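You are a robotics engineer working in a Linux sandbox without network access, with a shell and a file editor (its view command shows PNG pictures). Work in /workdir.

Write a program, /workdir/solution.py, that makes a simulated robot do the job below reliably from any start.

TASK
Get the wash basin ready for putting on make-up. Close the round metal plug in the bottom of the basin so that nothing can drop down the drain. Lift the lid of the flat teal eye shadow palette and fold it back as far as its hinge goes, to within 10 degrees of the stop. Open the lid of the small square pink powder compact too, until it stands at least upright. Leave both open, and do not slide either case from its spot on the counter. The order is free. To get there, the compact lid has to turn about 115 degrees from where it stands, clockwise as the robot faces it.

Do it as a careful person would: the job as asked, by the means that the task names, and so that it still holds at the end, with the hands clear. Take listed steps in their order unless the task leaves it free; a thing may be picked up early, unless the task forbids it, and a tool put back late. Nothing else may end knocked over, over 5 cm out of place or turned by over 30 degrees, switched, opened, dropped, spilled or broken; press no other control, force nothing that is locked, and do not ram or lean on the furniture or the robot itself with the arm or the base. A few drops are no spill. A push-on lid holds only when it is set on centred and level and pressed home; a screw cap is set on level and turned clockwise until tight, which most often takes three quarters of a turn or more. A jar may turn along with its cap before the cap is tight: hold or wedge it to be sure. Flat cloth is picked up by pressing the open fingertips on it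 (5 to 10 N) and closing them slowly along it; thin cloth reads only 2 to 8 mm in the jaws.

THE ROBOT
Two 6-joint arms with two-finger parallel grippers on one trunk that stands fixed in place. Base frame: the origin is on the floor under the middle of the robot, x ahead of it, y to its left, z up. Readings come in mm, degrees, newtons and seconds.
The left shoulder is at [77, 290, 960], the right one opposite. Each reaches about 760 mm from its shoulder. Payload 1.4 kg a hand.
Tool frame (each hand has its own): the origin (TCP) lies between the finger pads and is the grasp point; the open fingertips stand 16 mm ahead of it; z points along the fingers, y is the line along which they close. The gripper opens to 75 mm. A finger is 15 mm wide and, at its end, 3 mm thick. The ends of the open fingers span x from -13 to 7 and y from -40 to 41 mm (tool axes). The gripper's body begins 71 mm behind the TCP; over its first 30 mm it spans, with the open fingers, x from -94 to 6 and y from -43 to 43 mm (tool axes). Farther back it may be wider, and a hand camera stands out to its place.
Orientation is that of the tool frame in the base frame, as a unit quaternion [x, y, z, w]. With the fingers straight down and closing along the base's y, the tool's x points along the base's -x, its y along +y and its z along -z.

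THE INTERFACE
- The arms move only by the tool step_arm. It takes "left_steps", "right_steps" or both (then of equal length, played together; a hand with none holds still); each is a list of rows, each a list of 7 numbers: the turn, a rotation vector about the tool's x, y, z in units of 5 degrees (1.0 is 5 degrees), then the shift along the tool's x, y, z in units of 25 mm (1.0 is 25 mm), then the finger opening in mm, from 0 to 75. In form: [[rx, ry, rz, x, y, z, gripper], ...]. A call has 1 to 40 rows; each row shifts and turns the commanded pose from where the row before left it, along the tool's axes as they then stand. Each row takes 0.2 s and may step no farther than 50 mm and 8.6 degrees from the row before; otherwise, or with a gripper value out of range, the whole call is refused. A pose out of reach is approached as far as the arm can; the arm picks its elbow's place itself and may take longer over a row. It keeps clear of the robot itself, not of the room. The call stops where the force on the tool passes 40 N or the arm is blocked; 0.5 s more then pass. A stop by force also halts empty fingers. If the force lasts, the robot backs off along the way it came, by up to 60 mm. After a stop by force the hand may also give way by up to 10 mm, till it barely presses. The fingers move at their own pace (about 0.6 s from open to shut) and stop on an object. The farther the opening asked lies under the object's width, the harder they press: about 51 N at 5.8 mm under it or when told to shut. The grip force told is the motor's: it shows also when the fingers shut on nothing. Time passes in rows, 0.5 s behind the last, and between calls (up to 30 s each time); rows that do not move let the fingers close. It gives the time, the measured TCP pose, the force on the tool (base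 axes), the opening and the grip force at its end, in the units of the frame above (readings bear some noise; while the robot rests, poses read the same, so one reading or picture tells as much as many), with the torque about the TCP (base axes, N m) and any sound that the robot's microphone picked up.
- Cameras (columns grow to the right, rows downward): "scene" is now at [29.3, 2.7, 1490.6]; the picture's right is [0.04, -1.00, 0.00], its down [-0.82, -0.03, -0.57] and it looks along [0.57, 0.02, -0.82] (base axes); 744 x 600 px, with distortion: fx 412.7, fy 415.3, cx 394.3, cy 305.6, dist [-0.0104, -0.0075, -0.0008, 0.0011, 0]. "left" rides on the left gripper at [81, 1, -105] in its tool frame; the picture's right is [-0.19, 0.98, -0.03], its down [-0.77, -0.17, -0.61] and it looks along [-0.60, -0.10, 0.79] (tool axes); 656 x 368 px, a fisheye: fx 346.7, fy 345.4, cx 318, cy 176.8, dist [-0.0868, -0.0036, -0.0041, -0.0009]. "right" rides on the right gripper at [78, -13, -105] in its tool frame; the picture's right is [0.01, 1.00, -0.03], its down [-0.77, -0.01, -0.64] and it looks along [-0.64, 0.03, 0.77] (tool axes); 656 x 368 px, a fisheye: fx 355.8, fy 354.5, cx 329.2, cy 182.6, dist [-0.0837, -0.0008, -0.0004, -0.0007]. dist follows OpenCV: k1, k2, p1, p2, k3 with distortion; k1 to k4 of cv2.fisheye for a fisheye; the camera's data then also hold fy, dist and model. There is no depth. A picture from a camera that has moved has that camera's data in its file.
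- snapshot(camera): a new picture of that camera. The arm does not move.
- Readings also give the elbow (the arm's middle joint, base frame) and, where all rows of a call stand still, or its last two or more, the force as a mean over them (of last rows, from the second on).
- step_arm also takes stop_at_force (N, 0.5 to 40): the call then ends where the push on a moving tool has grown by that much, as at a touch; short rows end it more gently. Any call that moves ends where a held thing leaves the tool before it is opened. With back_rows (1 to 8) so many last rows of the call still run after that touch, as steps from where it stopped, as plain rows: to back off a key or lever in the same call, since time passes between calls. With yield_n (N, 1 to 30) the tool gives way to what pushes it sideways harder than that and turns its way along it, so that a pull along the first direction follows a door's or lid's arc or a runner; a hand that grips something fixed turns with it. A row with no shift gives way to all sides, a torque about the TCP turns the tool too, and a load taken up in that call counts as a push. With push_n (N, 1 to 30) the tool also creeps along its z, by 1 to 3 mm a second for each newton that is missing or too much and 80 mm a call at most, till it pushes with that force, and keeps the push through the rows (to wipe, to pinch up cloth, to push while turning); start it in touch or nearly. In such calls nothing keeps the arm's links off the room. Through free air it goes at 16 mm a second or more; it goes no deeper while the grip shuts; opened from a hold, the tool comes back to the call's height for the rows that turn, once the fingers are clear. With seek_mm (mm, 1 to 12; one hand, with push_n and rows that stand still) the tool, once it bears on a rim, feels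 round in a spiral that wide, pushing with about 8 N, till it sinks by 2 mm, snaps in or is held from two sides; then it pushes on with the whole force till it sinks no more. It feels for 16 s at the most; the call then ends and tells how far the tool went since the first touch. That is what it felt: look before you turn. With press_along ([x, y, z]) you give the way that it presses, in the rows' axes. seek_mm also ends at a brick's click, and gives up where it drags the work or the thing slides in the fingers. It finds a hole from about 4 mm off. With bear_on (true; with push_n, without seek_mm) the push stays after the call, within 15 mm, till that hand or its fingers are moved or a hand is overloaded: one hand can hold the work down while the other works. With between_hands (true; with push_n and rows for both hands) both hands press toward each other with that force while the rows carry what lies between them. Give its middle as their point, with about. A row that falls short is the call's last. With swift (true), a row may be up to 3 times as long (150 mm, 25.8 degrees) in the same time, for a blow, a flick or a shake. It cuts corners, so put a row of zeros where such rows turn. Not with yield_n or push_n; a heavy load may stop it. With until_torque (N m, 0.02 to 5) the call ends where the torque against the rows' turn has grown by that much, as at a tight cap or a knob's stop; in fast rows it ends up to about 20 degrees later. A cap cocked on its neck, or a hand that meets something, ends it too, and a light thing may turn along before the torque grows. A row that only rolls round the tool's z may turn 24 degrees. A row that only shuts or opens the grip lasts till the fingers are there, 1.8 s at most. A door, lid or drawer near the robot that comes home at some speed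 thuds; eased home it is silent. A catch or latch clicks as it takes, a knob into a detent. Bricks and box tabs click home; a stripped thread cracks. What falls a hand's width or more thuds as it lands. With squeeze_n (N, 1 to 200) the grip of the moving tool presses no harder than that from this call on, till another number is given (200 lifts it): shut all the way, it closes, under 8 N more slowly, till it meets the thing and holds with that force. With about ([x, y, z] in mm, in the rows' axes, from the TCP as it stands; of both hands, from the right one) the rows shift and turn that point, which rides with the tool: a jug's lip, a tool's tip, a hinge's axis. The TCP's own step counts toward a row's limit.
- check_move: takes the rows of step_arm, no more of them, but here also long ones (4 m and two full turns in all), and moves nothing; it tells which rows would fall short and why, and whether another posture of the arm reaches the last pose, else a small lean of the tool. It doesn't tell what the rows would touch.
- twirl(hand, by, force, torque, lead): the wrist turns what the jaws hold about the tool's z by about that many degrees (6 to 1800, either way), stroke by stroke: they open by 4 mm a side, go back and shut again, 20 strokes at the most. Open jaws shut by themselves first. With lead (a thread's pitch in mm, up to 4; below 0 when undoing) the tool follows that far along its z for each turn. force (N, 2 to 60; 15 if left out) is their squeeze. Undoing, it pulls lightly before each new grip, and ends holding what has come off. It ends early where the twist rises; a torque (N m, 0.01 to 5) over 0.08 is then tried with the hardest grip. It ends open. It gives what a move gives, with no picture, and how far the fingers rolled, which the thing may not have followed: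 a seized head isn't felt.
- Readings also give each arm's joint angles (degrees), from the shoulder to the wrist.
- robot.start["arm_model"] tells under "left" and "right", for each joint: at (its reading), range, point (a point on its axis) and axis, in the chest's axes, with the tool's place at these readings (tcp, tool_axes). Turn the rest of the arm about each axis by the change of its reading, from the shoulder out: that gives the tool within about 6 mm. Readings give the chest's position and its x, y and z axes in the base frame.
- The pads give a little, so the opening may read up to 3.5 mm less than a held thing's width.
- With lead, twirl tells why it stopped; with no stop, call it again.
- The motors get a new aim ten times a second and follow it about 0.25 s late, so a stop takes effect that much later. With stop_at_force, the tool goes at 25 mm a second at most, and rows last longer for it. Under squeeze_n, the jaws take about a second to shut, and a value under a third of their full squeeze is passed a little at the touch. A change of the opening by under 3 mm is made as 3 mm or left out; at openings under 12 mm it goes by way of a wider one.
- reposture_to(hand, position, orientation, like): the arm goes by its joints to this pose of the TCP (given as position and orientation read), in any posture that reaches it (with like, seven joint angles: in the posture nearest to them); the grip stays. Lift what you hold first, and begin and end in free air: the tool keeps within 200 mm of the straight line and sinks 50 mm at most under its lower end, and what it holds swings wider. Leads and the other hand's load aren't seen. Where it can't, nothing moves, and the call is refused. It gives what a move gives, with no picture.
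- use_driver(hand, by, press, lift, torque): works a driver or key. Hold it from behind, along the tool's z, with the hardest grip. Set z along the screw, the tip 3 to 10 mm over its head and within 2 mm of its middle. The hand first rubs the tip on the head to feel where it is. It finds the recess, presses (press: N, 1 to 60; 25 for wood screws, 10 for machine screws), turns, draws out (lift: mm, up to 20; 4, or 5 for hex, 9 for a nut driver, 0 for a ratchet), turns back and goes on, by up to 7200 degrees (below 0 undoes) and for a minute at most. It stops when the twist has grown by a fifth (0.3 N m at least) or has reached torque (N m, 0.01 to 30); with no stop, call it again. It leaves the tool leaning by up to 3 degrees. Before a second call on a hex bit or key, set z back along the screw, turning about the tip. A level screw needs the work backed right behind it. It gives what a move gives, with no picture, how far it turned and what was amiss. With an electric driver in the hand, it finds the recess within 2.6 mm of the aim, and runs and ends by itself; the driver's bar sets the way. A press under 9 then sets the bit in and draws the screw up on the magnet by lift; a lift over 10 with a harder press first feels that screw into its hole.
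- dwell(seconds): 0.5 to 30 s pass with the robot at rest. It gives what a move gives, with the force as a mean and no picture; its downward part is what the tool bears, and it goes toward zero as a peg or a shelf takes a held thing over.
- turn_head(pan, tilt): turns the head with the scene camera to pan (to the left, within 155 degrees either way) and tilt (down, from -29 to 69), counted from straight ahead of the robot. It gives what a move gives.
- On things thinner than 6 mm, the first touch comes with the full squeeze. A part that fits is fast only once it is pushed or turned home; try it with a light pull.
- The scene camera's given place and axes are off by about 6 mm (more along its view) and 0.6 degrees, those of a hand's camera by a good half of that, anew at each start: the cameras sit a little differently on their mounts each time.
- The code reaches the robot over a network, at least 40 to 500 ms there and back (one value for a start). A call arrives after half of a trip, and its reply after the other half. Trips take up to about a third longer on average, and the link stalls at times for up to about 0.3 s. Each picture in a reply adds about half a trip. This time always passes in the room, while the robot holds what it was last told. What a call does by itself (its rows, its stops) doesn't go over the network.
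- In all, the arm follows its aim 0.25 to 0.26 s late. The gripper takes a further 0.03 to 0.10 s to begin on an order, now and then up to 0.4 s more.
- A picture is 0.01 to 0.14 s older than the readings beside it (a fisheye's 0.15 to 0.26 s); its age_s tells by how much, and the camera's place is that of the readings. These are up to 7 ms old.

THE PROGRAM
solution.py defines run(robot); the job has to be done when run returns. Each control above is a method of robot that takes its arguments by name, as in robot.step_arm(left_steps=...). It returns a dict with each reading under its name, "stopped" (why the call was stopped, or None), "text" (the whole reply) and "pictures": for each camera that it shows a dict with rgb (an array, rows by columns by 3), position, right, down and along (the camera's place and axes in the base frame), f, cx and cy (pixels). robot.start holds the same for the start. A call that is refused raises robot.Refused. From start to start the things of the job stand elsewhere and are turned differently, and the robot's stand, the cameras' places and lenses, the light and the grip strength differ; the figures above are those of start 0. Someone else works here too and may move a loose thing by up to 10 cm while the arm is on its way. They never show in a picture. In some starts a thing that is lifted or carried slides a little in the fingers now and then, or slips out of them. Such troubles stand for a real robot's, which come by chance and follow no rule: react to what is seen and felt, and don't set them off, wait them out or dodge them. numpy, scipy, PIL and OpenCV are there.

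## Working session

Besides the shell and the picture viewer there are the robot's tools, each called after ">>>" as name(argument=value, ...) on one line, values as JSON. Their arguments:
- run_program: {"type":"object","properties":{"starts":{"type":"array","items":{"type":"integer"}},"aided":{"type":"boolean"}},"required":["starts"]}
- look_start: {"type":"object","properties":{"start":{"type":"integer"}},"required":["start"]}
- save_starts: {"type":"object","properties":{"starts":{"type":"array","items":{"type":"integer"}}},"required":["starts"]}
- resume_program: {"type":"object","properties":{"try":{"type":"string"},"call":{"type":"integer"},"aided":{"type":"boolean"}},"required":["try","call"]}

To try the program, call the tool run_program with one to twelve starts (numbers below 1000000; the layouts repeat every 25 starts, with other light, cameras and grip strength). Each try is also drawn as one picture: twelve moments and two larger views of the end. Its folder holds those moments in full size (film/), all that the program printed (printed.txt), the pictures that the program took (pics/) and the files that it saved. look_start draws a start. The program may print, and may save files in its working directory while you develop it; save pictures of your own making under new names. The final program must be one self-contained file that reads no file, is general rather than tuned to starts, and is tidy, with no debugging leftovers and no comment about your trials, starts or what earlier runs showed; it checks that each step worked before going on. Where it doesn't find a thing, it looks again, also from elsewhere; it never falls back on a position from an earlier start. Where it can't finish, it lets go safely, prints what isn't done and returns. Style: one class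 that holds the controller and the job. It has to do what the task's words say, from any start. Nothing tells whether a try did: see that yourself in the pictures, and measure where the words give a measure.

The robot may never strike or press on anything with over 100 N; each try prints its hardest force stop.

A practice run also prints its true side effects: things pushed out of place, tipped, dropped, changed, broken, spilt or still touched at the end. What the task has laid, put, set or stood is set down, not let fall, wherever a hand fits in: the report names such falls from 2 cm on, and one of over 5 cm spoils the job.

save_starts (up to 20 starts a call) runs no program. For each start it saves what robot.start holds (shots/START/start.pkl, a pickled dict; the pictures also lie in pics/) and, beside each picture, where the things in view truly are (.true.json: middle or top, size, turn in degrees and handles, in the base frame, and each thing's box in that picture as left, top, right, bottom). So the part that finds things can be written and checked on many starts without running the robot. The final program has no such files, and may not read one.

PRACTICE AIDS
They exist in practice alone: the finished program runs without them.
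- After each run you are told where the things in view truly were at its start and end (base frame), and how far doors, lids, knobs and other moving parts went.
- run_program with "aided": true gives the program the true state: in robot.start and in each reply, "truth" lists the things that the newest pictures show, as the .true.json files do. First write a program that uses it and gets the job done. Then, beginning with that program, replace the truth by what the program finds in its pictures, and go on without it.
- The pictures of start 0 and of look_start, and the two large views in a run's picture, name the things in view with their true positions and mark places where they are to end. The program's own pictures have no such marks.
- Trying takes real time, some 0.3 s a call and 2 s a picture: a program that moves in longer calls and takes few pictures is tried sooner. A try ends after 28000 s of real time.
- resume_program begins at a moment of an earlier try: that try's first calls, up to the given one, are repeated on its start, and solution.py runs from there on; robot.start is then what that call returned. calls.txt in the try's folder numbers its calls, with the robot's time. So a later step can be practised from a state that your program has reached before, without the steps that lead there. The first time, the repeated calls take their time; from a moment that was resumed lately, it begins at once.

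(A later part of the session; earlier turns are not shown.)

>>> run_program(starts=[112,113,114,115,116,117,118,119,120,121,122,123], aided=true)

```text
start 112: the program ran to its end; ended at 557 s after 301 calls; force stops 0; side effects: none; picture: runs/093_start112/film.png
truly, at the start (base frame, mm): basin stopper middle [627.0, -5.0, 702.0], slid to 14.0 (shut 0.0, open 14.0); compact lid middle [675.0, 276.0, 815.0], turned to -0.0 degrees (shut 0.0, open 115.0); compact lid middle [433.0, -132.0, 814.0], turned to -0.0 degrees (shut 0.0, open 115.0); powder compact middle [434.0, -132.0, 805.0], turned -71.0 degrees; soap pump middle [600.0, -232.0, 974.0], slid to -0.0 (shut 0.0, open 12.0); soap bottle middle [593.0, -235.0, 877.0], turned 174.0 degrees; tip-out tray middle [494.0, 152.0, 666.0], turned to -0.0 degrees (shut 0.0, open 40.0); bath soap box middle [623.0, -284.0, 1057.0], turned -129.0 degrees; small rubber duck middle [656.0, -225.0, 1060.0], turned -159.0 degrees
truly, at the end (base frame, mm): basin stopper middle [627.0, -5.0, 688.0], slid to 0.0 (shut 0.0, open 14.0); compact lid middle [651.0, 329.0, 843.0], turned to 115.0 degrees (shut 0.0, open 115.0); compact lid middle [471.0, -126.0, 834.0], turned to 114.9 degrees (shut 0.0, open 115.0); bathroom light switch middle [623.0, 422.0, 1204.0], turned to 50.0 degrees (shut 0.0, open 50.0); bath soap box middle [623.0, -284.0, 1057.0], turned -129.0 degrees; toothbrush middle [703.0, -216.0, 1132.0], turned -39.0 degrees; small rubber duck middle [656.0, -225.0, 1060.0], turned -159.0 degrees; fan switch middle [664.0, 389.0, 1195.0], turned to -0.0 degrees (shut 0.0, open 50.0)
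truly, parts that move: basin stopper slides from 0 (shut) to 14 (open) mm: 14 at the start, -0 to 14 on the way, 0 at the end; compact lid turns from 0 (shut) to 115 (open) degrees: -0 at the start, -0 to -0 on the way, -0 at the end; compact lid turns from 0 (shut) to 115 (open) degrees: -0 at the start, -0 to -0 on the way, -0 at the end; soap pump slides from 0 (shut) to 12 (open) mm: -0 at the start, -0 to -0 on the way, -0 at the end; tip-out tray turns from 0 (shut) to 40 (open) degrees: -0 at the start, -0 to -0 on the way, -0 at the end; bathroom light switch turns from 0 (shut) to 50 (open) degrees: 50 at the start, 50 to 50 on the way, 50 at the end; fan switch turns from 0 (shut) to 50 (open) degrees: -0 at the start, -0 to -0 on the way, -0 at the end; compact lid turns from 0 (shut) to 115 (open) degrees: -0 at the start, -0 to -0 on the way, -0 at the end

start 113: the program ran to its end; ended at 798 s after 384 calls; force stops 0; side effects: none; picture: runs/093_start113/film.png
truly, at the start (base frame, mm): basin stopper middle [592.0, -40.0, 704.0], slid to 14.0 (shut 0.0, open 14.0); compact lid middle [680.0, 247.0, 817.0], turned to -0.0 degrees (shut 0.0, open 115.0); compact lid middle [363.0, -113.0, 816.0], turned to -0.0 degrees (shut 0.0, open 115.0); powder compact middle [364.0, -113.0, 807.0], turned -132.0 degrees; soap pump middle [542.0, -268.0, 976.0], slid to -0.0 (shut 0.0, open 12.0); soap bottle middle [542.0, -275.0, 878.0], turned -123.0 degrees; small rubber duck middle [591.0, -261.0, 1062.0], turned -167.0 degrees; bath soap box middle [549.0, -316.0, 1058.0], turned -137.0 degrees; cold basin tap middle [637.0, -208.0, 850.0], turned to 0.0 degrees (shut 0.0, open 120.0); toothbrush middle [638.0, -259.0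, 1133.0], turned -47.0 degrees; tip-out tray middle [481.0, 134.0, 668.0], turned to -0.0 degrees (shut 0.0, open 40.0); drain lift rod middle [688.0, -183.0, 873.0], slid to -0.0 (shut 0.0, open 20.0); hot basin tap middle [716.0, -133.0, 850.0], turned to 0.0 degrees (shut 0.0, open 120.0)
truly, at the end (base frame, mm): basin stopper middle [592.0, -40.0, 690.0], slid to 0.0 (shut 0.0, open 14.0); compact lid middle [638.0, 209.0, 845.0], turned to 114.8 degrees (shut 0.0, open 115.0); compact lid middle [397.0, -144.0, 837.0], turned to 114.9 degrees (shut 0.0, open 115.0); bathroom light switch middle [645.0, 384.0, 1206.0], turned to 50.0 degrees (shut 0.0, open 50.0); fan switch middle [681.0, 346.0, 1197.0], turned to -0.0 degrees (shut 0.0, open 50.0); toothbrush middle [638.0, -259.0, 1133.0], turned -47.0 degrees; right mirror door middle [512.0, -291.0, 1731.0], slid to 0.0 (shut 0.0, open 225.0); bath soap box middle [549.0, -316.0, 1058.0], turned -137.0 degrees; small rubber duck middle [591.0, -261.0, 1062.0], turned -167.0 degrees
truly, parts that move: basin stopper slides from 0 (shut) to 14 (open) mm: 14 at the start, -0 to 14 on the way, 0 at the end; compact lid turns from 0 (shut) to 115 (open) degrees: -0 at the start, -0 to -0 on the way, -0 at the end; compact lid turns from 0 (shut) to 115 (open) degrees: -0 at the start, -0 to -0 on the way, -0 at the end; soap pump slides from 0 (shut) to 12 (open) mm: -0 at the start, -0 to -0 on the way, -0 at the end; cold basin tap turns from 0 (shut) to 120 (open) degrees: 0 at the start, 0 to 0 on the way, 0 at the end; tip-out tray turns from 0 (shut) to 40 (open) degrees: -0 at the start, -0 to -0 on the way, -0 at the end; drain lift rod slides from 0 (shut) to 20 (open) mm: -0 at the start, -0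 to 20 on the way, 20 at the end; hot basin tap turns from 0 (shut) to 120 (open) degrees: 0 at the start, 0 to 0 on the way, 0 at the end

start 114: the program ran to its end; ended at 1014 s after 558 calls; force stops 0; side effects: palette tipped; palette was pushed out of place; picture: runs/093_start114/film.png
truly, at the start (base frame, mm): basin stopper middle [608.0, -11.0, 712.0], slid to 14.0 (shut 0.0, open 14.0); compact lid middle [405.0, -129.0, 824.0], turned to -0.0 degrees (shut 0.0, open 115.0); powder compact middle [405.0, -129.0, 815.0], turned -165.0 degrees; soap pump middle [551.0, -240.0, 983.0], slid to -0.0 (shut 0.0, open 12.0); soap bottle middle [548.0, -247.0, 886.0], turned -145.0 degrees; tip-out tray middle [487.0, 156.0, 676.0], turned to -0.0 degrees (shut 0.0, open 40.0); bath soap box middle [581.0, -288.0, 1066.0], turned -133.0 degrees; small rubber duck middle [619.0, -232.0, 1069.0], turned -163.0 degrees; cold basin tap middle [662.0, -176.0, 858.0], turned to 0.0 degrees (shut 0.0, open 120.0)
truly, at the end (base frame, mm): compact lid middle [600.0, 11.0, 703.0], turned to -0.0 degrees (shut 0.0, open 115.0); compact lid middle [418.0, -167.0, 845.0], turned to 115.0 degrees (shut 0.0, open 115.0); bathroom light switch middle [637.0, 415.0, 1214.0], turned to 50.0 degrees (shut 0.0, open 50.0); fan switch middle [674.0, 380.0, 1205.0], turned to -0.0 degrees (shut 0.0, open 50.0); toothbrush middle [667.0, -227.0, 1141.0], turned -43.0 degrees; bath soap box middle [581.0, -288.0, 1066.0], turned -133.0 degrees; small rubber duck middle [619.0, -232.0, 1069.0], turned -163.0 degrees; soap pump middle [551.0, -240.0, 983.0], slid to -0.0 (shut 0.0, open 12.0); right mirror door middle [542.0, -266.0, 1739.0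], slid to 0.0 (shut 0.0, open 225.0)
truly, parts that move: basin stopper slides from 0 (shut) to 14 (open) mm: 14 at the start, -0 to 14 on the way, -0 at the end; compact lid turns from 0 (shut) to 115 (open) degrees: -0 at the start, -0 to -0 on the way, -0 at the end; soap pump slides from 0 (shut) to 12 (open) mm: -0 at the start, -0 to -0 on the way, -0 at the end; tip-out tray turns from 0 (shut) to 40 (open) degrees: -0 at the start, -0 to -0 on the way, -0 at the end; cold basin tap turns from 0 (shut) to 120 (open) degrees: 0 at the start, 0 to 0 on the way, 0 at the end; bathroom light switch turns from 0 (shut) to 50 (open) degrees: 50 at the start, 50 to 50 on the way, 50 at the end; compact lid turns from 0 (shut) to 115 (open) degrees: -0 at the start, -0 to -0 on the way, -0 at the end; compact lid turns from 0 (shut) to 115 (open) degrees: -0 at the start, -0 to -0 on the way, -0 at the end

start 115: the program ran to its end; ended at 462 s after 289 calls; force stops 0; side effects: none; picture: runs/093_start115/film.png
truly, at the start (base frame, mm): basin stopper middle [636.0, -109.0, 702.0], slid to 14.0 (shut 0.0, open 14.0); compact lid middle [730.0, 193.0, 814.0], turned to -0.0 degrees (shut 0.0, open 115.0); compact lid middle [369.0, -129.0, 815.0], turned to -0.0 degrees (shut 0.0, open 115.0); body lotion pump middle [141.0, -703.0, 946.0], slid to -0.0 (shut 0.0, open 12.0); body lotion bottle middle [149.0, -703.0, 841.0], turned -150.0 degrees; sprayer trigger middle [312.0, -508.0, 686.0], turned to -0.0 degrees (shut 0.0, open 9.0); flush lever middle [188.0, -510.0, 686.0], turned to -0.0 degrees (shut 0.0, open 32.0); framed picture middle [192.0, -765.0, 921.0], turned -138.0 degrees; bidet sprayer middle [343.0, -527.0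, 666.0], turned 132.0 degrees; soap pump middle [549.0, -321.0, 974.0], slid to -0.0 (shut 0.0, open 12.0); soap bottle middle [547.0, -328.0, 876.0], turned -137.0 degrees; powder compact middle [369.0, -129.0, 805.0], turned -3.0 degrees; bath soap box middle [588.0, -384.0, 1056.0], turned -138.0 degrees; tank lid middle [134.0, -712.0, 739.0], turned 132.0 degrees; small rubber duck middle [630.0, -330.0, 1060.0], turned -168.0 degrees
truly, at the end (base frame, mm): basin stopper middle [636.0, -109.0, 688.0], slid to 0.0 (shut 0.0, open 14.0); compact lid middle [710.0, 141.0, 840.0], turned to 114.9 degrees (shut 0.0, open 115.0); compact lid middle [372.0, -87.0, 837.0], turned to 115.0 degrees (shut 0.0, open 115.0); bathroom light switch middle [698.0, 313.0, 1204.0], turned to 50.0 degrees (shut 0.0, open 50.0); fan switch middle [733.0, 275.0, 1195.0], turned to -0.0 degrees (shut 0.0, open 50.0); toothbrush middle [678.0, -329.0, 1131.0], turned -48.0 degrees
truly, parts that move: basin stopper slides from 0 (shut) to 14 (open) mm: 14 at the start, 0 to 14 on the way, 0 at the end; compact lid turns from 0 (shut) to 115 (open) degrees: -0 at the start, -0 to -0 on the way, -0 at the end; compact lid turns from 0 (shut) to 115 (open) degrees: -0 at the start, -0 to -0 on the way, -0 at the end; body lotion pump slides from 0 (shut) to 12 (open) mm: -0 at the start, -0 to -0 on the way, -0 at the end; sprayer trigger turns from 0 (shut) to 9 (open) degrees: -0 at the start, -0 to -0 on the way, -0 at the end; flush lever turns from 0 (shut) to 32 (open) degrees: -0 at the start, -0 to -0 on the way, -0 at the end; soap pump slides from 0 (shut) to 12 (open) mm: -0 at the start, -0 to -0 on the way, -0 at the end; bathroom light switch turns from 0 (shut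) to 50 (open) degrees: 50 at the start, 50 to 50 on the way, 50 at the end

start 116: the program ran to its end; ended at 702 s after 424 calls; force stops 0; side effects: none; picture: runs/093_start116/film.png
truly, at the start (base frame, mm): basin stopper middle [576.0, -60.0, 710.0], slid to 14.0 (shut 0.0, open 14.0); compact lid middle [758.0, 151.0, 823.0], turned to -0.0 degrees (shut 0.0, open 115.0); compact lid middle [348.0, -150.0, 822.0], turned to -0.0 degrees (shut 0.0, open 115.0); powder compact middle [348.0, -149.0, 813.0], turned -12.0 degrees; soap pump middle [550.0, -286.0, 981.0], slid to -0.0 (shut 0.0, open 12.0); soap bottle middle [543.0, -287.0, 884.0], turned 152.0 degrees; bath soap box middle [540.0, -336.0, 1064.0], turned -135.0 degrees; small rubber duck middle [580.0, -281.0, 1067.0], turned -165.0 degrees; cold basin tap middle [625.0, -227.0, 856.0], turned to 0.0 degrees (shut 0.0, open 120.0); toothbrush middle [628.0, -278.0, 1139.0], turned -45.0 degrees; tip-out tray middle [461.0, 111.0, 674.0], turned to -0.0 degrees (shut 0.0, open 40.0); sprayer trigger middle [271.0, -473.0, 694.0], turned to -0.0 degrees (shut 0.0, open 9.0); hot basin tap middle [703.0, -149.0, 856.0], turned to 0.0 degrees (shut 0.0, open 120.0)
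truly, at the end (base frame, mm): basin stopper middle [576.0, -60.0, 696.0], slid to 0.0 (shut 0.0, open 14.0); compact lid middle [728.0, 110.0, 850.0], turned to 114.9 degrees (shut 0.0, open 115.0); compact lid middle [350.0, -110.0, 842.0], turned to 115.0 degrees (shut 0.0, open 115.0); bathroom light switch middle [619.0, 365.0, 1212.0], turned to 50.0 degrees (shut 0.0, open 50.0); fan switch middle [656.0, 328.0, 1202.0], turned to -0.0 degrees (shut 0.0, open 50.0); toothbrush middle [628.0, -278.0, 1139.0], turned -45.0 degrees; bath soap box middle [540.0, -336.0, 1064.0], turned -135.0 degrees; small rubber duck middle [580.0, -281.0, 1067.0], turned -165.0 degrees; right mirror door middle [502.0, -313.0, 1737.0], slid to 0.0 (shut 0.0, open 225.0)
truly, parts that move: basin stopper slides from 0 (shut) to 14 (open) mm: 14 at the start, -0 to 14 on the way, 0 at the end; compact lid turns from 0 (shut) to 115 (open) degrees: -0 at the start, -0 to -0 on the way, -0 at the end; compact lid turns from 0 (shut) to 115 (open) degrees: -0 at the start, -0 to -0 on the way, -0 at the end; soap pump slides from 0 (shut) to 12 (open) mm: -0 at the start, -0 to -0 on the way, -0 at the end; cold basin tap turns from 0 (shut) to 120 (open) degrees: 0 at the start, 0 to 0 on the way, 0 at the end; tip-out tray turns from 0 (shut) to 40 (open) degrees: -0 at the start, -0 to -0 on the way, -0 at the end; sprayer trigger turns from 0 (shut) to 9 (open) degrees: -0 at the start, -0 to -0 on the way, -0 at the end; hot basin tap turns from 0 (shut) to 120 (open) degrees: 0 at the start, 0 to 0 on the way, 0 at the end

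start 117: the program ran to its end; ended at 519 s after 303 calls; force stops 0; side effects: none; picture: runs/093_start117/film.png
truly, at the start (base frame, mm): basin stopper middle [489.0, 391.0, 705.0], slid to 14.0 (shut 0.0, open 14.0); compact lid middle [364.0, 652.0, 817.0], turned to -0.0 degrees (shut 0.0, open 115.0); compact lid middle [334.0, 196.0, 818.0], turned to -0.0 degrees (shut 0.0, open 115.0); body lotion bottle middle [587.0, -361.0, 846.0], turned -50.0 degrees; body lotion pump middle [588.0, -369.0, 950.0], slid to -0.0 (shut 0.0, open 12.0); flush lever middle [505.0, -209.0, 689.0], turned to -0.0 degrees (shut 0.0, open 32.0); powder compact middle [335.0, 196.0, 808.0], turned -96.0 degrees; tank lid middle [625.0, -381.0, 743.0], turned -178.0 degrees; framed picture middle [703.0, -371.0, 926.0], turned -88.0 degrees; sprayer trigger middle [584.0, -114.0, 689.0], turned to -0.0 degrees (shut 0.0, open 9.0); tip-out tray middle [285.0, 423.0, 669.0], turned to -0.0 degrees (shut 0.0, open 40.0); bidet sprayer middle [619.0, -102.0, 669.0], turned -178.0 degrees; eye shadow palette middle [364.0, 652.0, 808.0], turned -118.0 degrees; soap pump middle [639.0, 196.0, 977.0], slid to -0.0 (shut 0.0, open 12.0); cold basin tap middle [644.0, 314.0, 851.0], turned to 0.0 degrees (shut 0.0, open 120.0); small rubber duck middle [654.0, 244.0, 1063.0], turned -118.0 degrees
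truly, at the end (base frame, mm): basin stopper middle [489.0, 391.0, 691.0], slid to 0.0 (shut 0.0, open 14.0); compact lid middle [414.0, 633.0, 845.0], turned to 114.8 degrees (shut 0.0, open 115.0); compact lid middle [380.0, 197.0, 841.0], turned to 114.8 degrees (shut 0.0, open 115.0); toothbrush middle [684.0, 281.0, 1134.0], turned 2.0 degrees; small rubber duck middle [654.0, 244.0, 1063.0], turned -118.0 degrees; bath soap box middle [667.0, 177.0, 1059.0], turned -88.0 degrees
truly, parts that move: basin stopper slides from 0 (shut) to 14 (open) mm: 14 at the start, -0 to 14 on the way, 0 at the end; compact lid turns from 0 (shut) to 115 (open) degrees: -0 at the start, -0 to -0 on the way, -0 at the end; compact lid turns from 0 (shut) to 115 (open) degrees: -0 at the start, -0 to -0 on the way, -0 at the end; body lotion pump slides from 0 (shut) to 12 (open) mm: -0 at the start, -0 to -0 on the way, -0 at the end; flush lever turns from 0 (shut) to 32 (open) degrees: -0 at the start, -0 to -0 on the way, -0 at the end; sprayer trigger turns from 0 (shut) to 9 (open) degrees: -0 at the start, -0 to -0 on the way, -0 at the end; tip-out tray turns from 0 (shut) to 40 (open) degrees: -0 at the start, -0 to -0 on the way, -0 at the end; soap pump slides from 0 (shut) to 12 (open) mm: -0 at the start, -0 to -0 on the way, -0 at the end

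start 118: the program ran to its end; ended at 871 s after 491 calls; force stops 0; side effects: none; picture: runs/093_start118/film.png
truly, at the start (base frame, mm): basin stopper middle [552.0, -23.0, 710.0], slid to 14.0 (shut 0.0, open 14.0); compact lid middle [758.0, 135.0, 825.0], turned to -0.0 degrees (shut 0.0, open 115.0); compact lid middle [314.0, -96.0, 822.0], turned to -0.0 degrees (shut 0.0, open 115.0); soap pump middle [468.0, -222.0, 982.0], slid to -0.0 (shut 0.0, open 12.0); powder compact middle [315.0, -96.0, 813.0], turned -102.0 degrees; soap bottle middle [462.0, -226.0, 885.0], turned -173.0 degrees; bath soap box middle [507.0, -298.0, 1065.0], turned -137.0 degrees; small rubber duck middle [549.0, -244.0, 1068.0], turned -167.0 degrees; cold basin tap middle [595.0, -191.0, 856.0], turned to 0.0 degrees (shut 0.0, open 120.0); toothbrush middle [596.0, -243.0, 1140.0], turned -47.0 degrees; tip-out tray middle [444.0, 152.0, 674.0], turned to -0.0 degrees (shut 0.0, open 40.0); drain lift rod middle [647.0, -166.0, 879.0], slid to -0.0 (shut 0.0, open 20.0); hot basin tap middle [676.0, -117.0, 856.0], turned to 0.0 degrees (shut 0.0, open 120.0); sprayer trigger middle [232.0, -425.0, 694.0], turned to -0.0 degrees (shut 0.0, open 9.0); bidet sprayer middle [263.0, -444.0, 674.0], turned 133.0 degrees
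truly, at the end (base frame, mm): basin stopper middle [552.0, -23.0, 696.0], slid to -0.0 (shut 0.0, open 14.0); compact lid middle [687.0, 146.0, 855.0], turned to 115.0 degrees (shut 0.0, open 115.0); compact lid middle [353.0, -106.0, 842.0], turned to 115.0 degrees (shut 0.0, open 115.0); toothbrush middle [596.0, -243.0, 1140.0], turned -47.0 degrees; bath soap box middle [507.0, -298.0, 1065.0], turned -137.0 degrees; small rubber duck middle [549.0, -244.0, 1068.0], turned -167.0 degrees; bathroom light switch middle [611.0, 400.0, 1212.0], turned to 50.0 degrees (shut 0.0, open 50.0); soap pump middle [468.0, -222.0, 982.0], slid to -0.0 (shut 0.0, open 12.0); fan switch middle [646.0, 362.0, 1203.0], turned to -0.0 degrees (shut 0.0, open 50.0); right mirror door middle [469.0, -273.0, 1738.0], slid to 0.0 (shut 0.0, open 225.0)
truly, parts that move: basin stopper slides from 0 (shut) to 14 (open) mm: 14 at the start, -0 to 14 on the way, -0 at the end; compact lid turns from 0 (shut) to 115 (open) degrees: -0 at the start, -0 to -0 on the way, -0 at the end; compact lid turns from 0 (shut) to 115 (open) degrees: -0 at the start, -0 to -0 on the way, -0 at the end; soap pump slides from 0 (shut) to 12 (open) mm: -0 at the start, -0 to -0 on the way, -0 at the end; cold basin tap turns from 0 (shut) to 120 (open) degrees: 0 at the start, 0 to 0 on the way, 0 at the end; tip-out tray turns from 0 (shut) to 40 (open) degrees: -0 at the start, -0 to -0 on the way, -0 at the end; drain lift rod slides from 0 (shut) to 20 (open) mm: -0 at the start, -0 to 20 on the way, 20 at the end; hot basin tap turns from 0 (shut) to 120 (open) degrees: 0 at the start, 0 to 0 on the way, 0 at the end

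start 119: the program ran to its end; ended at 557 s after 302 calls; force stops 0; side effects: none; picture: runs/093_start119/film.png
truly, at the start (base frame, mm): basin stopper middle [610.0, -15.0, 696.0], slid to 14.0 (shut 0.0, open 14.0); compact lid middle [383.0, -98.0, 808.0], turned to -0.0 degrees (shut 0.0, open 115.0); powder compact middle [383.0, -97.0, 799.0], turned 43.0 degrees; soap pump middle [528.0, -220.0, 968.0], slid to -0.0 (shut 0.0, open 12.0); soap bottle middle [525.0, -227.0, 870.0], turned -141.0 degrees; tip-out tray middle [497.0, 157.0, 660.0], turned to -0.0 degrees (shut 0.0, open 40.0); bath soap box middle [571.0, -291.0, 1050.0], turned -136.0 degrees; small rubber duck middle [612.0, -237.0, 1054.0], turned -166.0 degrees; cold basin tap middle [657.0, -183.0, 842.0], turned to 0.0 degrees (shut 0.0, open 120.0)
truly, at the end (base frame, mm): basin stopper middle [610.0, -15.0, 682.0], slid to 0.0 (shut 0.0, open 14.0); compact lid middle [642.0, 257.0, 837.0], turned to 115.0 degrees (shut 0.0, open 115.0); compact lid middle [357.0, -69.0, 827.0], turned to 115.0 degrees (shut 0.0, open 115.0); toothbrush middle [659.0, -234.0, 1125.0], turned -46.0 degrees; bath soap box middle [571.0, -291.0, 1050.0], turned -136.0 degrees; small rubber duck middle [612.0, -237.0, 1054.0], turned -166.0 degrees; bathroom light switch middle [658.0, 409.0, 1198.0], turned to 50.0 degrees (shut 0.0, open 50.0); fan switch middle [694.0, 372.0, 1189.0], turned to -0.0 degrees (shut 0.0, open 50.0); right mirror door middle [533.0, -268.0, 1723.0], slid to 0.0 (shut 0.0, open 225.0); soap pump middle [528.0, -220.0, 968.0], slid to -0.0 (shut 0.0, open 12.0)
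truly, parts that move: basin stopper slides from 0 (shut) to 14 (open) mm: 14 at the start, -0 to 14 on the way, 0 at the end; compact lid turns from 0 (shut) to 115 (open) degrees: -0 at the start, -0 to -0 on the way, -0 at the end; soap pump slides from 0 (shut) to 12 (open) mm: -0 at the start, -0 to -0 on the way, -0 at the end; tip-out tray turns from 0 (shut) to 40 (open) degrees: -0 at the start, -0 to -0 on the way, -0 at the end; cold basin tap turns from 0 (shut) to 120 (open) degrees: 0 at the start, 0 to 0 on the way, 0 at the end; body lotion pump slides from 0 (shut) to 12 (open) mm: -0 at the start, -0 to -0 on the way, -0 at the end; compact lid turns from 0 (shut) to 115 (open) degrees: -0 at the start, -0 to -0 on the way, -0 at the end; compact lid turns from 0 (shut) to 115 (open) degrees: -0 at the start, -0 to -0 on the way, -0 at the end

start 120: the program ran to its end; ended at 532 s after 325 calls; force stops 0; side effects: none; picture: runs/093_start120/film.png
truly, at the start (base frame, mm): basin stopper middle [558.0, -75.0, 695.0], slid to 14.0 (shut 0.0, open 14.0); compact lid middle [651.0, 222.0, 808.0], turned to -0.0 degrees (shut 0.0, open 115.0); compact lid middle [282.0, -99.0, 806.0], turned to -0.0 degrees (shut 0.0, open 115.0); soap pump middle [473.0, -282.0, 967.0], slid to -0.0 (shut 0.0, open 12.0); bath soap box middle [509.0, -349.0, 1049.0], turned -138.0 degrees; soap bottle middle [467.0, -286.0, 869.0], turned -173.0 degrees; body lotion pump middle [60.0, -667.0, 939.0], slid to -0.0 (shut 0.0, open 12.0); sprayer trigger middle [232.0, -472.0, 679.0], turned to -0.0 degrees (shut 0.0, open 9.0); bidet sprayer middle [263.0, -492.0, 659.0], turned 132.0 degrees; framed picture middle [111.0, -728.0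, 915.0], turned -138.0 degrees; small rubber duck middle [551.0, -296.0, 1053.0], turned -168.0 degrees; body lotion bottle middle [68.0, -667.0, 834.0], turned -150.0 degrees; flush lever middle [108.0, -474.0, 679.0], turned to -0.0 degrees (shut 0.0, open 32.0); tip-out tray middle [452.0, 101.0, 659.0], turned to -0.0 degrees (shut 0.0, open 40.0); eye shadow palette middle [651.0, 222.0, 798.0], turned 173.0 degrees; powder compact middle [282.0, -100.0, 797.0], turned 129.0 degrees
truly, at the end (base frame, mm): basin stopper middle [558.0, -75.0, 681.0], slid to 0.0 (shut 0.0, open 14.0); compact lid middle [650.0, 165.0, 837.0], turned to 114.8 degrees (shut 0.0, open 115.0); compact lid middle [253.0, -127.0, 825.0], turned to 115.0 degrees (shut 0.0, open 115.0); bathroom light switch middle [623.0, 347.0, 1197.0], turned to 50.0 degrees (shut 0.0, open 50.0); fan switch middle [658.0, 308.0, 1188.0], turned to -0.0 degrees (shut 0.0, open 50.0); toothbrush middle [599.0, -296.0, 1124.0], turned -48.0 degrees; right mirror door middle [471.0, -324.0, 1722.0], slid to 0.0 (shut 0.0, open 225.0); bath soap box middle [509.0, -349.0, 1049.0], turned -138.0 degrees; small rubber duck middle [551.0, -296.0, 1053.0], turned -168.0 degrees; soap pump middle [473.0, -282.0, 967.0], slid to -0.0 (shut 0.0, open 12.0)
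truly, parts that move: basin stopper slides from 0 (shut) to 14 (open) mm: 14 at the start, -0 to 14 on the way, 0 at the end; compact lid turns from 0 (shut) to 115 (open) degrees: -0 at the start, -0 to -0 on the way, -0 at the end; compact lid turns from 0 (shut) to 115 (open) degrees: -0 at the start, -0 to -0 on the way, -0 at the end; soap pump slides from 0 (shut) to 12 (open) mm: -0 at the start, -0 to -0 on the way, -0 at the end; body lotion pump slides from 0 (shut) to 12 (open) mm: -0 at the start, -0 to -0 on the way, -0 at the end; sprayer trigger turns from 0 (shut) to 9 (open) degrees: -0 at the start, -0 to -0 on the way, -0 at the end; flush lever turns from 0 (shut) to 32 (open) degrees: -0 at the start, -0 to -0 on the way, -0 at the end; tip-out tray turns from 0 (shut) to 40 (open) degrees: -0 at the start, -0 to -0 on the way, -0 at the end

start 121: the program ran to its end; ended at 642 s after 355 calls; force stops 0; side effects: none; picture: runs/093_start121/film.png
truly, at the start (base frame, mm): basin stopper middle [555.0, 357.0, 699.0], slid to 14.0 (shut 0.0, open 14.0); compact lid middle [491.0, 619.0, 813.0], turned to -0.0 degrees (shut 0.0, open 115.0); compact lid middle [351.0, 160.0, 811.0], turned to -0.0 degrees (shut 0.0, open 115.0); powder compact middle [350.0, 160.0, 802.0], turned 10.0 degrees; tip-out tray middle [358.0, 416.0, 663.0], turned to -0.0 degrees (shut 0.0, open 40.0); eye shadow palette middle [491.0, 618.0, 804.0], turned 122.0 degrees; fan switch middle [370.0, 707.0, 1192.0], turned to -0.0 degrees (shut 0.0, open 50.0); bathroom light switch middle [318.0, 712.0, 1201.0], turned to 50.0 degrees (shut 0.0, open 50.0); soap pump middle [660.0, 174.0, 971.0], slid to -0.0 (shut 0.0, open 12.0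); soap bottle middle [659.0, 166.0, 874.0], turned -125.0 degrees
truly, at the end (base frame, mm): basin stopper middle [555.0, 357.0, 685.0], slid to 0.0 (shut 0.0, open 14.0); compact lid middle [445.0, 594.0, 840.0], turned to 114.9 degrees (shut 0.0, open 115.0); compact lid middle [342.0, 208.0, 832.0], turned to 114.9 degrees (shut 0.0, open 115.0)
truly, parts that move: basin stopper slides from 0 (shut) to 14 (open) mm: 14 at the start, 0 to 14 on the way, 0 at the end; compact lid turns from 0 (shut) to 115 (open) degrees: -0 at the start, -0 to -0 on the way, -0 at the end; compact lid turns from 0 (shut) to 115 (open) degrees: -0 at the start, -0 to -0 on the way, -0 at the end; tip-out tray turns from 0 (shut) to 40 (open) degrees: -0 at the start, -0 to -0 on the way, -0 at the end; fan switch turns from 0 (shut) to 50 (open) degrees: -0 at the start, -0 to -0 on the way, -0 at the end; bathroom light switch turns from 0 (shut) to 50 (open) degrees: 50 at the start, 50 to 50 on the way, 50 at the end; soap pump slides from 0 (shut) to 12 (open) mm: -0 at the start, -0 to -0 on the way, -0 at the end; body lotion pump slides from 0 (shut) to 12 (open) mm: -0 at the start, -0 to -0 on the way, -0 at the end

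start 122: the program ran to its end; ended at 618 s after 331 calls; force stops 0; side effects: none; picture: runs/093_start122/film.png
truly, at the start (base frame, mm): basin stopper middle [503.0, 380.0, 700.0], slid to 14.0 (shut 0.0, open 14.0); compact lid middle [483.0, 661.0, 813.0], turned to -0.0 degrees (shut 0.0, open 115.0); compact lid middle [385.0, 143.0, 813.0], turned to -0.0 degrees (shut 0.0, open 115.0); powder compact middle [386.0, 143.0, 803.0], turned -124.0 degrees; tip-out tray middle [303.0, 427.0, 664.0], turned to -0.0 degrees (shut 0.0, open 40.0); soap pump middle [628.0, 188.0, 971.0], slid to -0.0 (shut 0.0, open 12.0); small rubber duck middle [657.0, 221.0, 1057.0], turned -122.0 degrees; soap bottle middle [634.0, 184.0, 874.0], turned -58.0 degrees; cold basin tap middle [653.0, 291.0, 846.0], turned to 0.0 degrees (shut 0.0, open 120.0); drain lift rod middle [672.0, 345.0, 868.0], slid to -0.0 (shut 0.0, open 20.0); hot basin tap middle [657.0, 401.0, 846.0], turned to 0.0 degrees (shut 0.0, open 120.0); bath soap box middle [666.0, 153.0, 1054.0], turned -92.0 degrees; flush lever middle [476.0, -221.0, 684.0], turned to -0.0 degrees (shut 0.0, open 32.0); sprayer trigger middle [562.0, -131.0, 684.0], turned to -0.0 degrees (shut 0.0, open 9.0); eye shadow palette middle [483.0, 661.0, 803.0], turned -171.0 degrees; toothbrush middle [690.0, 256.0, 1129.0], turned -2.0 degrees
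truly, at the end (base frame, mm): basin stopper middle [503.0, 380.0, 686.0], slid to 0.0 (shut 0.0, open 14.0); compact lid middle [492.0, 607.0, 841.0], turned to 115.0 degrees (shut 0.0, open 115.0); compact lid middle [422.0, 113.0, 834.0], turned to 115.0 degrees (shut 0.0, open 115.0); toothbrush middle [690.0, 256.0, 1129.0], turned -2.0 degrees; small rubber duck middle [657.0, 221.0, 1057.0], turned -122.0 degrees; bath soap box middle [666.0, 153.0, 1054.0], turned -92.0 degrees
truly, parts that move: basin stopper slides from 0 (shut) to 14 (open) mm: 14 at the start, -0 to 14 on the way, 0 at the end; compact lid turns from 0 (shut) to 115 (open) degrees: -0 at the start, -0 to -0 on the way, -0 at the end; compact lid turns from 0 (shut) to 115 (open) degrees: -0 at the start, -0 to -0 on the way, -0 at the end; tip-out tray turns from 0 (shut) to 40 (open) degrees: -0 at the start, -0 to -0 on the way, -0 at the end; soap pump slides from 0 (shut) to 12 (open) mm: -0 at the start, -0 to -0 on the way, -0 at the end; cold basin tap turns from 0 (shut) to 120 (open) degrees: 0 at the start, 0 to 0 on the way, 0 at the end; drain lift rod slides from 0 (shut) to 20 (open) mm: -0 at the start, -0 to 20 on the way, 20 at the end; hot basin tap turns from 0 (shut) to 120 (open) degrees: 0 at the start, 0 to 0 on the way, 0 at the end

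start 123: the program ran to its end; ended at 1938 s after 1041 calls; force stops 0; side effects: palette tipped; palette was pushed out of place; palette is still touched; palette/lid is still touched; picture: runs/093_start123/film.png
truly, at the start (base frame, mm): basin stopper middle [700.0, 42.0, 709.0], slid to 14.0 (shut 0.0, open 14.0); compact lid middle [638.0, 289.0, 824.0], turned to -0.0 degrees (shut 0.0, open 115.0); compact lid middle [705.0, -204.0, 821.0], turned to -0.0 degrees (shut 0.0, open 115.0); bathroom light switch middle [456.0, 392.0, 1211.0], turned to 50.0 degrees (shut 0.0, open 50.0); tip-out tray middle [501.0, 97.0, 673.0], turned to -0.0 degrees (shut 0.0, open 40.0); fan switch middle [508.0, 388.0, 1201.0], turned to -0.0 degrees (shut 0.0, open 50.0); eye shadow palette middle [638.0, 289.0, 814.0], turned -72.0 degrees; powder compact middle [705.0, -204.0, 812.0], turned -18.0 degrees
truly, at the end (base frame, mm): basin stopper middle [700.0, 42.0, 695.0], slid to -0.0 (shut 0.0, open 14.0); compact lid middle [338.0, 186.0, 1307.0], turned to 0.0 degrees (shut 0.0, open 115.0); compact lid middle [717.0, -169.0, 845.0], turned to 102.8 degrees (shut 0.0, open 115.0); eye shadow palette middle [346.0, 182.0, 1303.0], turned -39.0 degrees; bathroom light switch middle [456.0, 392.0, 1211.0], turned to 50.0 degrees (shut 0.0, open 50.0); fan switch middle [508.0, 388.0, 1201.0], turned to -0.0 degrees (shut 0.0, open 50.0)
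truly, parts that move: basin stopper slides from 0 (shut) to 14 (open) mm: 14 at the start, -0 to 14 on the way, -0 at the end; compact lid turns from 0 (shut) to 115 (open) degrees: -0 at the start, -0 to -0 on the way, -0 at the end; compact lid turns from 0 (shut) to 115 (open) degrees: -0 at the start, -0 to -0 on the way, -0 at the end; bathroom light switch turns from 0 (shut) to 50 (open) degrees: 50 at the start, 50 to 50 on the way, 50 at the end; tip-out tray turns from 0 (shut) to 40 (open) degrees: -0 at the start, -0 to -0 on the way, -0 at the end; fan switch turns from 0 (shut) to 50 (open) degrees: -0 at the start, -0 to -0 on the way, -0 at the end; compact lid turns from 0 (shut) to 115 (open) degrees: -0 at the start, -0 to -0 on the way, -0 at the end; hot basin tap turns from 0 (shut) to 120 (open) degrees: 0 at the start, 0 to 0 on the way, 0 at the end
```

```bash
cd /workdir; dev/tr 093 | grep '^==\|SEEN\|Trying\|Not done\|TEXT\|^AT' | grep -v 'out of reach, appr' | uniq | cut -c1-130
```

```text
== runs/093_start112 301 557.0 s step_arm
SEEN compact lid 115 [-1. -6.] -2.0 true 115 off [-1. -6.  0.] yaw -2
SEEN palette lid 114 [2. 6.] 2.0 true 115 off [2. 5. 0.] yaw 2
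== runs/093_start113 384 797.7 s step_arm
109 TEXT stopped in row 14 (right hand): the held thing left the tool; the commanded pose is now the measured one
Trying again, as the compact has slipped from a hand.
Trying again, as the lid doesn't stand as expected.
SEEN compact lid 86 [ 3. -0.] 1.0 true 88 off [ 4. -0.  0.] yaw 1
SEEN compact lid 116 [ 3. -2.] -3.0 true 115 off [ 4. -2.  0.] yaw -2
Trying again: opening the palette, as the case doesn't come off the counter.
SEEN palette lid 117 [-0.  0.] 2.0 true 115 off [-2. -3.  0.] yaw -2
== runs/093_start114 558 1013.8 s step_arm
SEEN compact lid 116 [-1.  3.] 4.0 true 115 off [-1.  3.  0.] yaw 3
Trying again, as the left hand has missed the palette.
Trying again: opening the palette, as the left hand has missed the palette.
Trying again: opening the palette, as the left camera has lost the palette.
Not done: opening the palette, as the left camera has lost the palette.
AT [-228. -233.] 131.0 true -0 off [ -81. -204. -114.] yaw -51
Trying again: putting the shut palette straight, as the fingers don't get it round.
AT [-228. -233.] 131.0 true -0 off [ -81. -204. -114.] yaw -51
Trying again: putting the shut palette straight, as the fingers don't get it round.
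AT [-228. -233.] 131.0 true -0 off [ -81. -204. -114.] yaw -51
Not done: putting the shut palette straight, as the fingers don't get it round.
== runs/093_start115 289 462.4 s step_arm
SEEN compact lid 115 [ 1. -2.] 1.0 true 115 off [ 0. -2.  0.] yaw 0
SEEN palette lid 117 [10. -6.] 3.0 true 115 off [ 9. -8.  0.] yaw 0
== runs/093_start116 424 701.7 s step_arm
SEEN compact lid 115 [-7. -3.] -0.0 true 115 off [-7. -3.  0.] yaw -1
AT [0. 0.] 0.0 true -0 off [0. 0. 0.] yaw 0
AT [11. -5.] 2.0 true -0 off [11. -5. -1.] yaw 2
AT [  6. -11.] 12.0 true -0 off [  5. -12.   2.] yaw 12
AT [ -5. -35.] 14.0 true -0 off [ -6. -36.   2.] yaw 16
SEEN palette lid 117 [4. 5.] 4.0 true 115 off [ 3.  2. -1.] yaw 1
== runs/093_start117 303 519.2 s step_arm
SEEN compact lid 115 [1. 4.] 1.0 true 115 off [1. 4. 0.] yaw 1
SEEN palette lid 115 [4. 6.] -1.0 true 115 off [2. 6. 0.] yaw -0
== runs/093_start118 491 871.0 s step_arm
SEEN compact lid 113 [-1. -0.] -1.0 true 115 off [-2.  1.  0.] yaw -1
AT [0. 0.] 0.0 true -0 off [0. 0. 0.] yaw 0
AT [ -1. -12.] 17.0 true -0 off [ -1. -12.   0.] yaw 16
AT [ 7. -7.] 31.0 true -0 off [ 7. -7.  0.] yaw 31
AT [ 3. -5.] 41.0 true -0 off [ 3. -5.  0.] yaw 40
AT [10.  3.] 50.0 true -0 off [9. 2. 0.] yaw 49
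SEEN palette lid 117 [-14.   3.] -3.0 true 115 off [-16.   5.   0.] yaw -3
Trying again: opening the palette, as the left camera has lost the palette.
SEEN palette lid 117 [-13.   3.] -4.0 true 115 off [-16.   5.   0.] yaw -3
== runs/093_start119 302 556.4 s step_arm
SEEN compact lid 115 [ 1. -2.] -1.0 true 115 off [ 1. -2.  0.] yaw -1
SEEN palette lid 117 [ 3. -1.] 1.0 true 115 off [ 2. -2.  0.] yaw -1
== runs/093_start120 325 532.1 s step_arm
SEEN compact lid 45 [ 0. -3.] -3.0 true 47 off [ 2. -3.  0.] yaw -2
SEEN compact lid 112 [ 2. -4.] -3.0 true 115 off [ 3. -4.  0.] yaw -2
SEEN palette lid 116 [ 6. -1.] 0.0 true 115 off [ 5. -2.  0.] yaw 0
== runs/093_start121 355 641.6 s step_arm
SEEN compact lid 114 [-1.  6.] 0.0 true 115 off [-2.  7.  0.] yaw 0
SEEN palette lid 113 [-38.   1.] 2.0 true 114 off [-36.   2.   0.] yaw 1
SEEN palette lid 113 [-1.  1.] 0.0 true 115 off [-1.  1.  0.] yaw -1
== runs/093_start122 331 617.9 s step_arm
Trying again, as the left hand has missed the compact.
SEEN compact lid 116 [ 0. -5.] -1.0 true 115 off [ 1. -5.  0.] yaw 0
SEEN palette lid 117 [1. 3.] 1.0 true 115 off [2. 0. 0.] yaw -2
== runs/093_start123 1041 1938.3 s step_arm
SEEN compact lid 104 [ 0. -1.] 1.0 true 103 off [ 0. -1.  0.] yaw 1
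AT [0. 0.] 0.0 true -0 off [0. 0. 0.] yaw 0
AT [23.  6.] -35.0 true -0 off [23.  6.  1.] yaw -37
Trying again: opening the palette, as the palette tips under the fingers.
AT [ 27. -10.] -45.0 true -0 off [ 26. -12.   2.] yaw -46
AT [ 12. -12.] -0.0 true -0 off [ 13. -12.   1.] yaw -1
Trying again, as the right fingers don't get round the palette.
Not done: opening the palette, as the right fingers don't get round the palette.
Trying again: putting the shut palette straight, as the palette is nowhere to be seen.
Not done: putting the shut palette straight, as the palette is nowhere to be seen.
```

```bash
cd /workdir && sed -n '/MARK palette/,$p' runs/093_start114/track.txt | cut -c1-100 | sed 's/ k1.0[0-9]* L0//; s/ 75.0 -*0.0//; s/  */ /g' | awk '/ sup /{buf[n++%4]=$0; next} {for(i=(n>4?n-4:0);i<n;i++)print buf[i%4]; n=0; print}' | head -75
```

```text
MARK palette 150 262.9
153 l sup 0.65 k0.948 L0 [ 61.5 -58.6 46.8] y [ 41 16 -37] 75.1 -0.0
TAKE palette left [-51.6 -0.4 9.8] [ 69.5 5. -71.8] score 0.0
176 l sup 0.86 k0.948 L0 [-51.8 4.6 8.4] y [ 1 57 4] 75.1 -0.0
178 l sup 0.83 k0.948 L0 [-52.7 2.6 8.5] y [-1 57 3] 75.1 -0.0
181 l sup 0.88 k0.948 L0 [-55.1 -0.2 9.8] y [ 0 57 3] 75.1 -0.0
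184 l sup 0.82 k0.936 L0 [-51.2 0.2 8.8] y [ 1 57 3] 64.8 -0.0
MARK up186 186 321.1
SETTING (0, 55, -1) 119 20
188 l sup 0.66 k0.936 L0 [-50.3 0.1 8.8] y [ 2 57 3] 64.8 -0.0
190 l sup 0.53 k0.936 L0 [-49.6 0.3 8.9] y [ 1 57 3] 64.8 -0.0
TAKE palette right [-18. -0. 6.3] [29.2 1.2 95.6] score 34.0
221 r sup 0.94 k0.936 L0 [-16.3 0.3 7.9] y [ 0 57 -2] 75.1 -0.0
224 r sup 0.83 k0.936 L0 [-14.8 -0.4 6.6] y [ 0 57 -1] 64.8 -0.0
227 r sup 0.88 k0.936 L0 [-14.2 -0.4 6.2] y [ 0 57 -1] 64.8 -0.0
230 r sup 0.77 k0.936 L0 [-14.5 -0.4 6. ] y [-1 57 -1] 64.8 -0.0
TAKE palette left [-22. -0.1 13.2] [ 55.9 2.9 -82.9] score 21.0
250 l sup 0.54 k0.936 L0 [-22. 0.2 19.9] y [ 0 56 10] 74.7 -0.0
254 l sup 0.50 k0.936 L0 [-19.1 1.6 13.9] y [ 0 57 2] 74.7 -0.0
258 l sup 0.51 k0.936 L0 [-19.4 1.6 13.5] y [ 0 57 2] 74.7 -0.0
261 l sup 0.50 k0.936 L0 [-20.2 1.3 12.7] y [ 0 57 2] 74.7 -0.0
Trying again, as the left hand has missed the palette.
265 r sup 0.84 k0.936 L0 [-13.9 -0.4 5.5] y [ 0 57 -1] 64.8 -0.0
268 r sup 0.84 k0.936 L0 [-14.5 -0.2 6. ] y [ 0 57 -1] 64.8 -0.0
TAKE palette left [-22. -0.1 13.2] [ 55.9 2.9 -82.9] score 25.0
279 l sup 0.55 k0.936 L0 [-23.2 -2.2 20.9] y [ 0 56 11] 75.1 -0.0
283 l sup 0.56 k0.936 L0 [-21.8 0.2 21.1] y [ 0 56 12] 75.1 -0.0
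285 l sup 0.53 k0.936 L0 [-19.6 2.1 14.2] y [ 0 57 3] 75.1 -0.0
289 l sup 0.53 k0.936 L0 [-21. 1.6 12.6] y [ 0 57 2] 75.1 -0.0
Trying again, as the left hand has missed the palette.
293 r sup 0.84 k0.936 L0 [-14.2 -0.5 5.8] y [ 0 57 -1] 64.8 -0.0
296 r sup 0.84 k0.936 L0 [-14.6 -0.3 6.1] y [ 0 57 -1] 64.8 -0.0
TAKE palette left [-22. -0.1 13.2] [ 55.9 2.9 -82.9] score 26.0
310 l sup 0.51 k0.936 L0 [-22.4 0.2 21.2] y [ 1 56 11] 75.1 -0.0
314 l sup 0.51 k0.936 L0 [-17.6 2.1 13.9] y [ 0 57 2] 75.1 -0.0
318 l sup 0.52 k0.936 L0 [-19.1 1.7 13. ] y [ 0 57 2] 75.1 -0.0
322 l sup 0.49 k0.936 L0 [-23.5 -1.4 10.8] y [ 2 57 2] 75.1 -0.0
Trying again, as the left hand has missed the palette.
326 r sup 0.88 k0.936 L0 [-13.9 -0.4 5.7] y [-1 57 -1] 64.8 -0.0
329 r sup 0.81 k0.936 L0 [-12.2 -1. 4. ] y [-1 57 0] 64.8 -0.0
TAKE palette left [-22. -0.1 13.2] [ 55.9 2.9 -82.9] score 25.0
348 l sup 0.71 k0.936 L0 [-21.8 0.8 21.1] y [ 1 56 11] 75.1 -0.0
352 l sup 0.61 k0.936 L0 [-22.7 2.4 15.4] y [ 0 57 2] 75.1 -0.0
356 l sup 0.57 k0.936 L0 [-22.7 2.4 15.2] y [-1 57 2] 75.1 -0.0
360 l sup 0.57 k0.936 L0 [-24. 1.4 13.4] y [-1 57 2] 75.1 -0.0
Trying again, as the left hand has missed the palette.
364 r sup 0.83 k0.936 L0 [-11.6 -1.1 3.8] y [-1 57 0] 64.8 -0.0
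367 r sup 0.81 k0.936 L0 [-11.5 -1.2 3. ] y [-1 57 0] 64.8 -0.0
TAKE palette left [-22. -0.1 13.2] [ 55.9 2.9 -82.9] score 24.0
380 l sup 0.96 k0.936 L0 [-22.3 -2.2 20.7] y [ 1 56 11] 74.4 -0.0
384 l sup 0.97 k0.936 L0 [-21.5 0.1 20.4] y [ 1 56 11] 74.7 -0.0
388 l sup 0.94 k0.936 L0 [-21.5 1.6 14.4] y [ 1 57 2] 74.7 -0.0
392 l sup 0.92 k0.936 L0 [-21.5 1.6 14.4] y [ 1 57 2] 74.7 -0.0
Trying again, as the left hand has missed the palette.
396 r sup 0.79 k0.936 L0 [-11.4 -1.3 3.1] y [-1 57 -1] 64.8 -0.0
399 r sup 0.84 k0.936 L0 [-12. -1.2 3.6] y [-1 57 0] 64.8 -0.0
TAKE palette left [-22. -0.1 13.2] [ 55.9 2.9 -82.9] score 24.0
419 l sup 0.88 k0.936 L0 [-22. -0. 20.1] y [ 0 56 11] 74.7 -0.0
423 l sup 0.82 k0.936 L0 [-21.8 0.2 20.4] y [ 0 56 11] 75.1 -0.0
427 l sup 0.67 k0.936 L0 [-20.8 1.7 13.9] y [ 0 57 2] 75.1 -0.0
431 l sup 0.68 k0.936 L0 [-20.9 1.6 13.9] y [ 0 57 2] 75.1 -0.0
MARK down435 435 736.6
438 r sup 0.87 k0.936 L0 [-15.8 -0.4 7. ] y [ 0 57 -1] 64.8 -0.0
DOWN palette 0
Trying again: opening the palette, as the left hand has missed the palette.
MARK palette 447 778.9
450 l sup 0.85 k0.820 L0 [ 46.3 17.7 148.2] y [49 30 -3] 75.1 -0.0
452 l sup 0.74 k0.820 L0 [ -0.2 106.3 128.3] y [ 39 41 -10] 75.1 -0.0
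454 l sup 0.83 k0.820 L0 [ 6.9 111.6 123.5] y [ 45 33 -12] 75.1 -0.0
TAKE palette left [30. 0. 4.5] [-34.2 0. -94. ] score 18.0
468 l sup 0.78 k0.820 L0 [27.8 -1.2 39. ] y [-2 57 0] 75.1 -0.0
472 l sup 0.47 k0.820 L0 [22.3 -3. 31.2] y [ 1 57 0] 75.1 -0.0
476 l sup 0.47 k0.820 L0 [ 21.5 -12.1 25.9] y [ 0 57 -3] 75.1 -0.0
480 l sup 0.47 k0.820 L0 [ 22.6 -14.7 24.5] y [ 0 57 -4] 75.1 -0.0
Trying again: opening the palette, as the left camera has lost the palette.
```

```bash
cd /workdir && sed -n '/MARK palette/,$p' runs/093_start123/track.txt | cut -c1-100 | sed 's/ k1.0[0-9]* L0//; s/ 75.0 -*0.0//; s/  */ /g' | awk '/ sup /{buf[n++%2]=$0; next} {for(i=(n>2?n-2:0);i<n;i++)print buf[i%2]; n=0; print}' | grep -v 'PLAN\|^AT' | head -50
```

```text
MARK palette 144 282.4
147 l sup 0.92 [36.3 16.4 92.8] y [ 23 49 -18]
161 l sup 0.31 [42.8 52.1 10.9] y [ 35 -29 35] 0.0 -0.0
165 l sup 0.46 [39. 48.6 14.4] y [ 36 -28 35] 0.0 -0.0
185 l sup 0.78 [-38.1 -52.5 33.1] y [ -1 47 -33] 0.0 -0.0
189 l sup 0.47 [-37.4 -53.3 11.4] y [ -2 47 -33] 0.0 -0.0
TAKE palette left [-30. -0.7 15.1] [ 74.3 0. -66.9] score 9.0
225 l sup 0.53 [-28.2 1. 19.2] y [ 1 57 -8]
227 l sup 0.38 [-28.3 2.3 20.2] y [-1 57 -9]
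Trying again: opening the palette, as the palette tips under the fingers.
MARK palette 231 466.8
234 l sup 0.88 [-67.5 -24.7 73.2] y [-38 40 -16]
TAKE palette left [-30. -0.7 15.7] [ 86.6 0. -50. ] score -18.0
262 l sup 0.04 [-30.2 -5.7 16. ] y [ 1 57 -5]
266 l sup 0.14 [-43.9 1.2 13.1] y [ 1 57 -1]
Trying again: opening the palette, as the palette tips under the fingers.
MARK palette 270 552.7
273 l sup 0.86 [-63.5 -31.3 76. ] y [ 39 -39 16]
286 l sup 0.68 [ 42.5 -47.8 36. ] y [35 -4 46] 0.0 -0.0
288 l sup 0.45 [ 44.1 -49.9 18.4] y [35 -6 45] 0.0 -0.0
306 l sup 0.88 [-82.5 -21.3 32.7] y [ 6 -31 48] 0.0 -0.0
309 l sup 0.85 [-82.9 -18. 11.3] y [ 6 -33 47] 0.0 -0.0
TAKE palette left [-59.3 -0.2 15.1] [-69.5 0. -71.9] score -9.0
361 l sup 0.48 [-57. 1. 13.7] y [ 0 57 1] 75.1 -0.0
364 l sup 0.51 [-56.2 1.1 14. ] y [ 0 57 0] 74.6 0.0
MARK up366 366 757.0
SETTING (0, 10, 1) 53 -14
368 l sup 0.65 [-62.2 1.5 14.4] y [ 0 57 -1] 74.6 0.0
370 l sup 0.68 [-62.2 2.1 14. ] y [ 0 57 -1] 74.7 -0.0
TAKE palette right [-18. -0.2 5.9] [-55.9 0. 82.9] score 27.0
460 r sup 0.82 [-21.8 -0.9 0.7] y [ 0 57 -8] 75.1 0.0
464 r sup 0.82 [-21.7 -0.8 1.4] y [ 0 57 -9] 75.1 0.0
Trying again, as the right fingers don't get round the palette.
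467 l sup 0.73 [-55.7 0.3 13.4] y [ 0 57 0] 74.7 0.0
470 l sup 0.73 [-54.8 -0. 13.7] y [ 0 57 0] 74.6 0.0
TAKE palette right [-18. -0.2 5.9] [-55.9 0. 82.9] score 37.0
567 r sup 0.81 [-24.5 -1.7 0.4] y [ -2 56 -10]
571 r sup 0.83 [-34. 0.2 -11.5] y [-1 57 -9]
Trying again, as the right fingers don't get round the palette.
574 l sup 0.73 [-54.6 0. 13.6] y [ 0 57 0] 74.6 -0.0
577 l sup 0.73 [-54.6 -0.1 13.7] y [ 0 57 0] 74.6 -0.0
TAKE palette right [-18. -0.2 5.9] [-55.9 0. 82.9] score 33.0
670 r sup 0.78 [-26.9 -0.8 1. ] y [-1 57 -8] 75.1 0.1
674 r sup 0.96 [ -8.4 -8.5 -13.2] y [ 1 56 -12] 75.0 0.1
Trying again, as the right fingers don't get round the palette.
677 l sup 0.73 [-54.6 -0.1 13.7] y [ 0 57 0] 74.6 0.1
680 l sup 0.72 [-54.4 0.1 13.6] y [ 0 57 0] 74.6 0.0
TAKE palette right [-18. -0.2 5.9] [-55.9 0. 82.9] score 38.0
777 r sup 0.84 [-20.4 -4.1 -15.8] y [ 0 56 -10]
780 r sup 0.68 [-20.2 -8.4 -1.4] y [ 0 56 -12]
```

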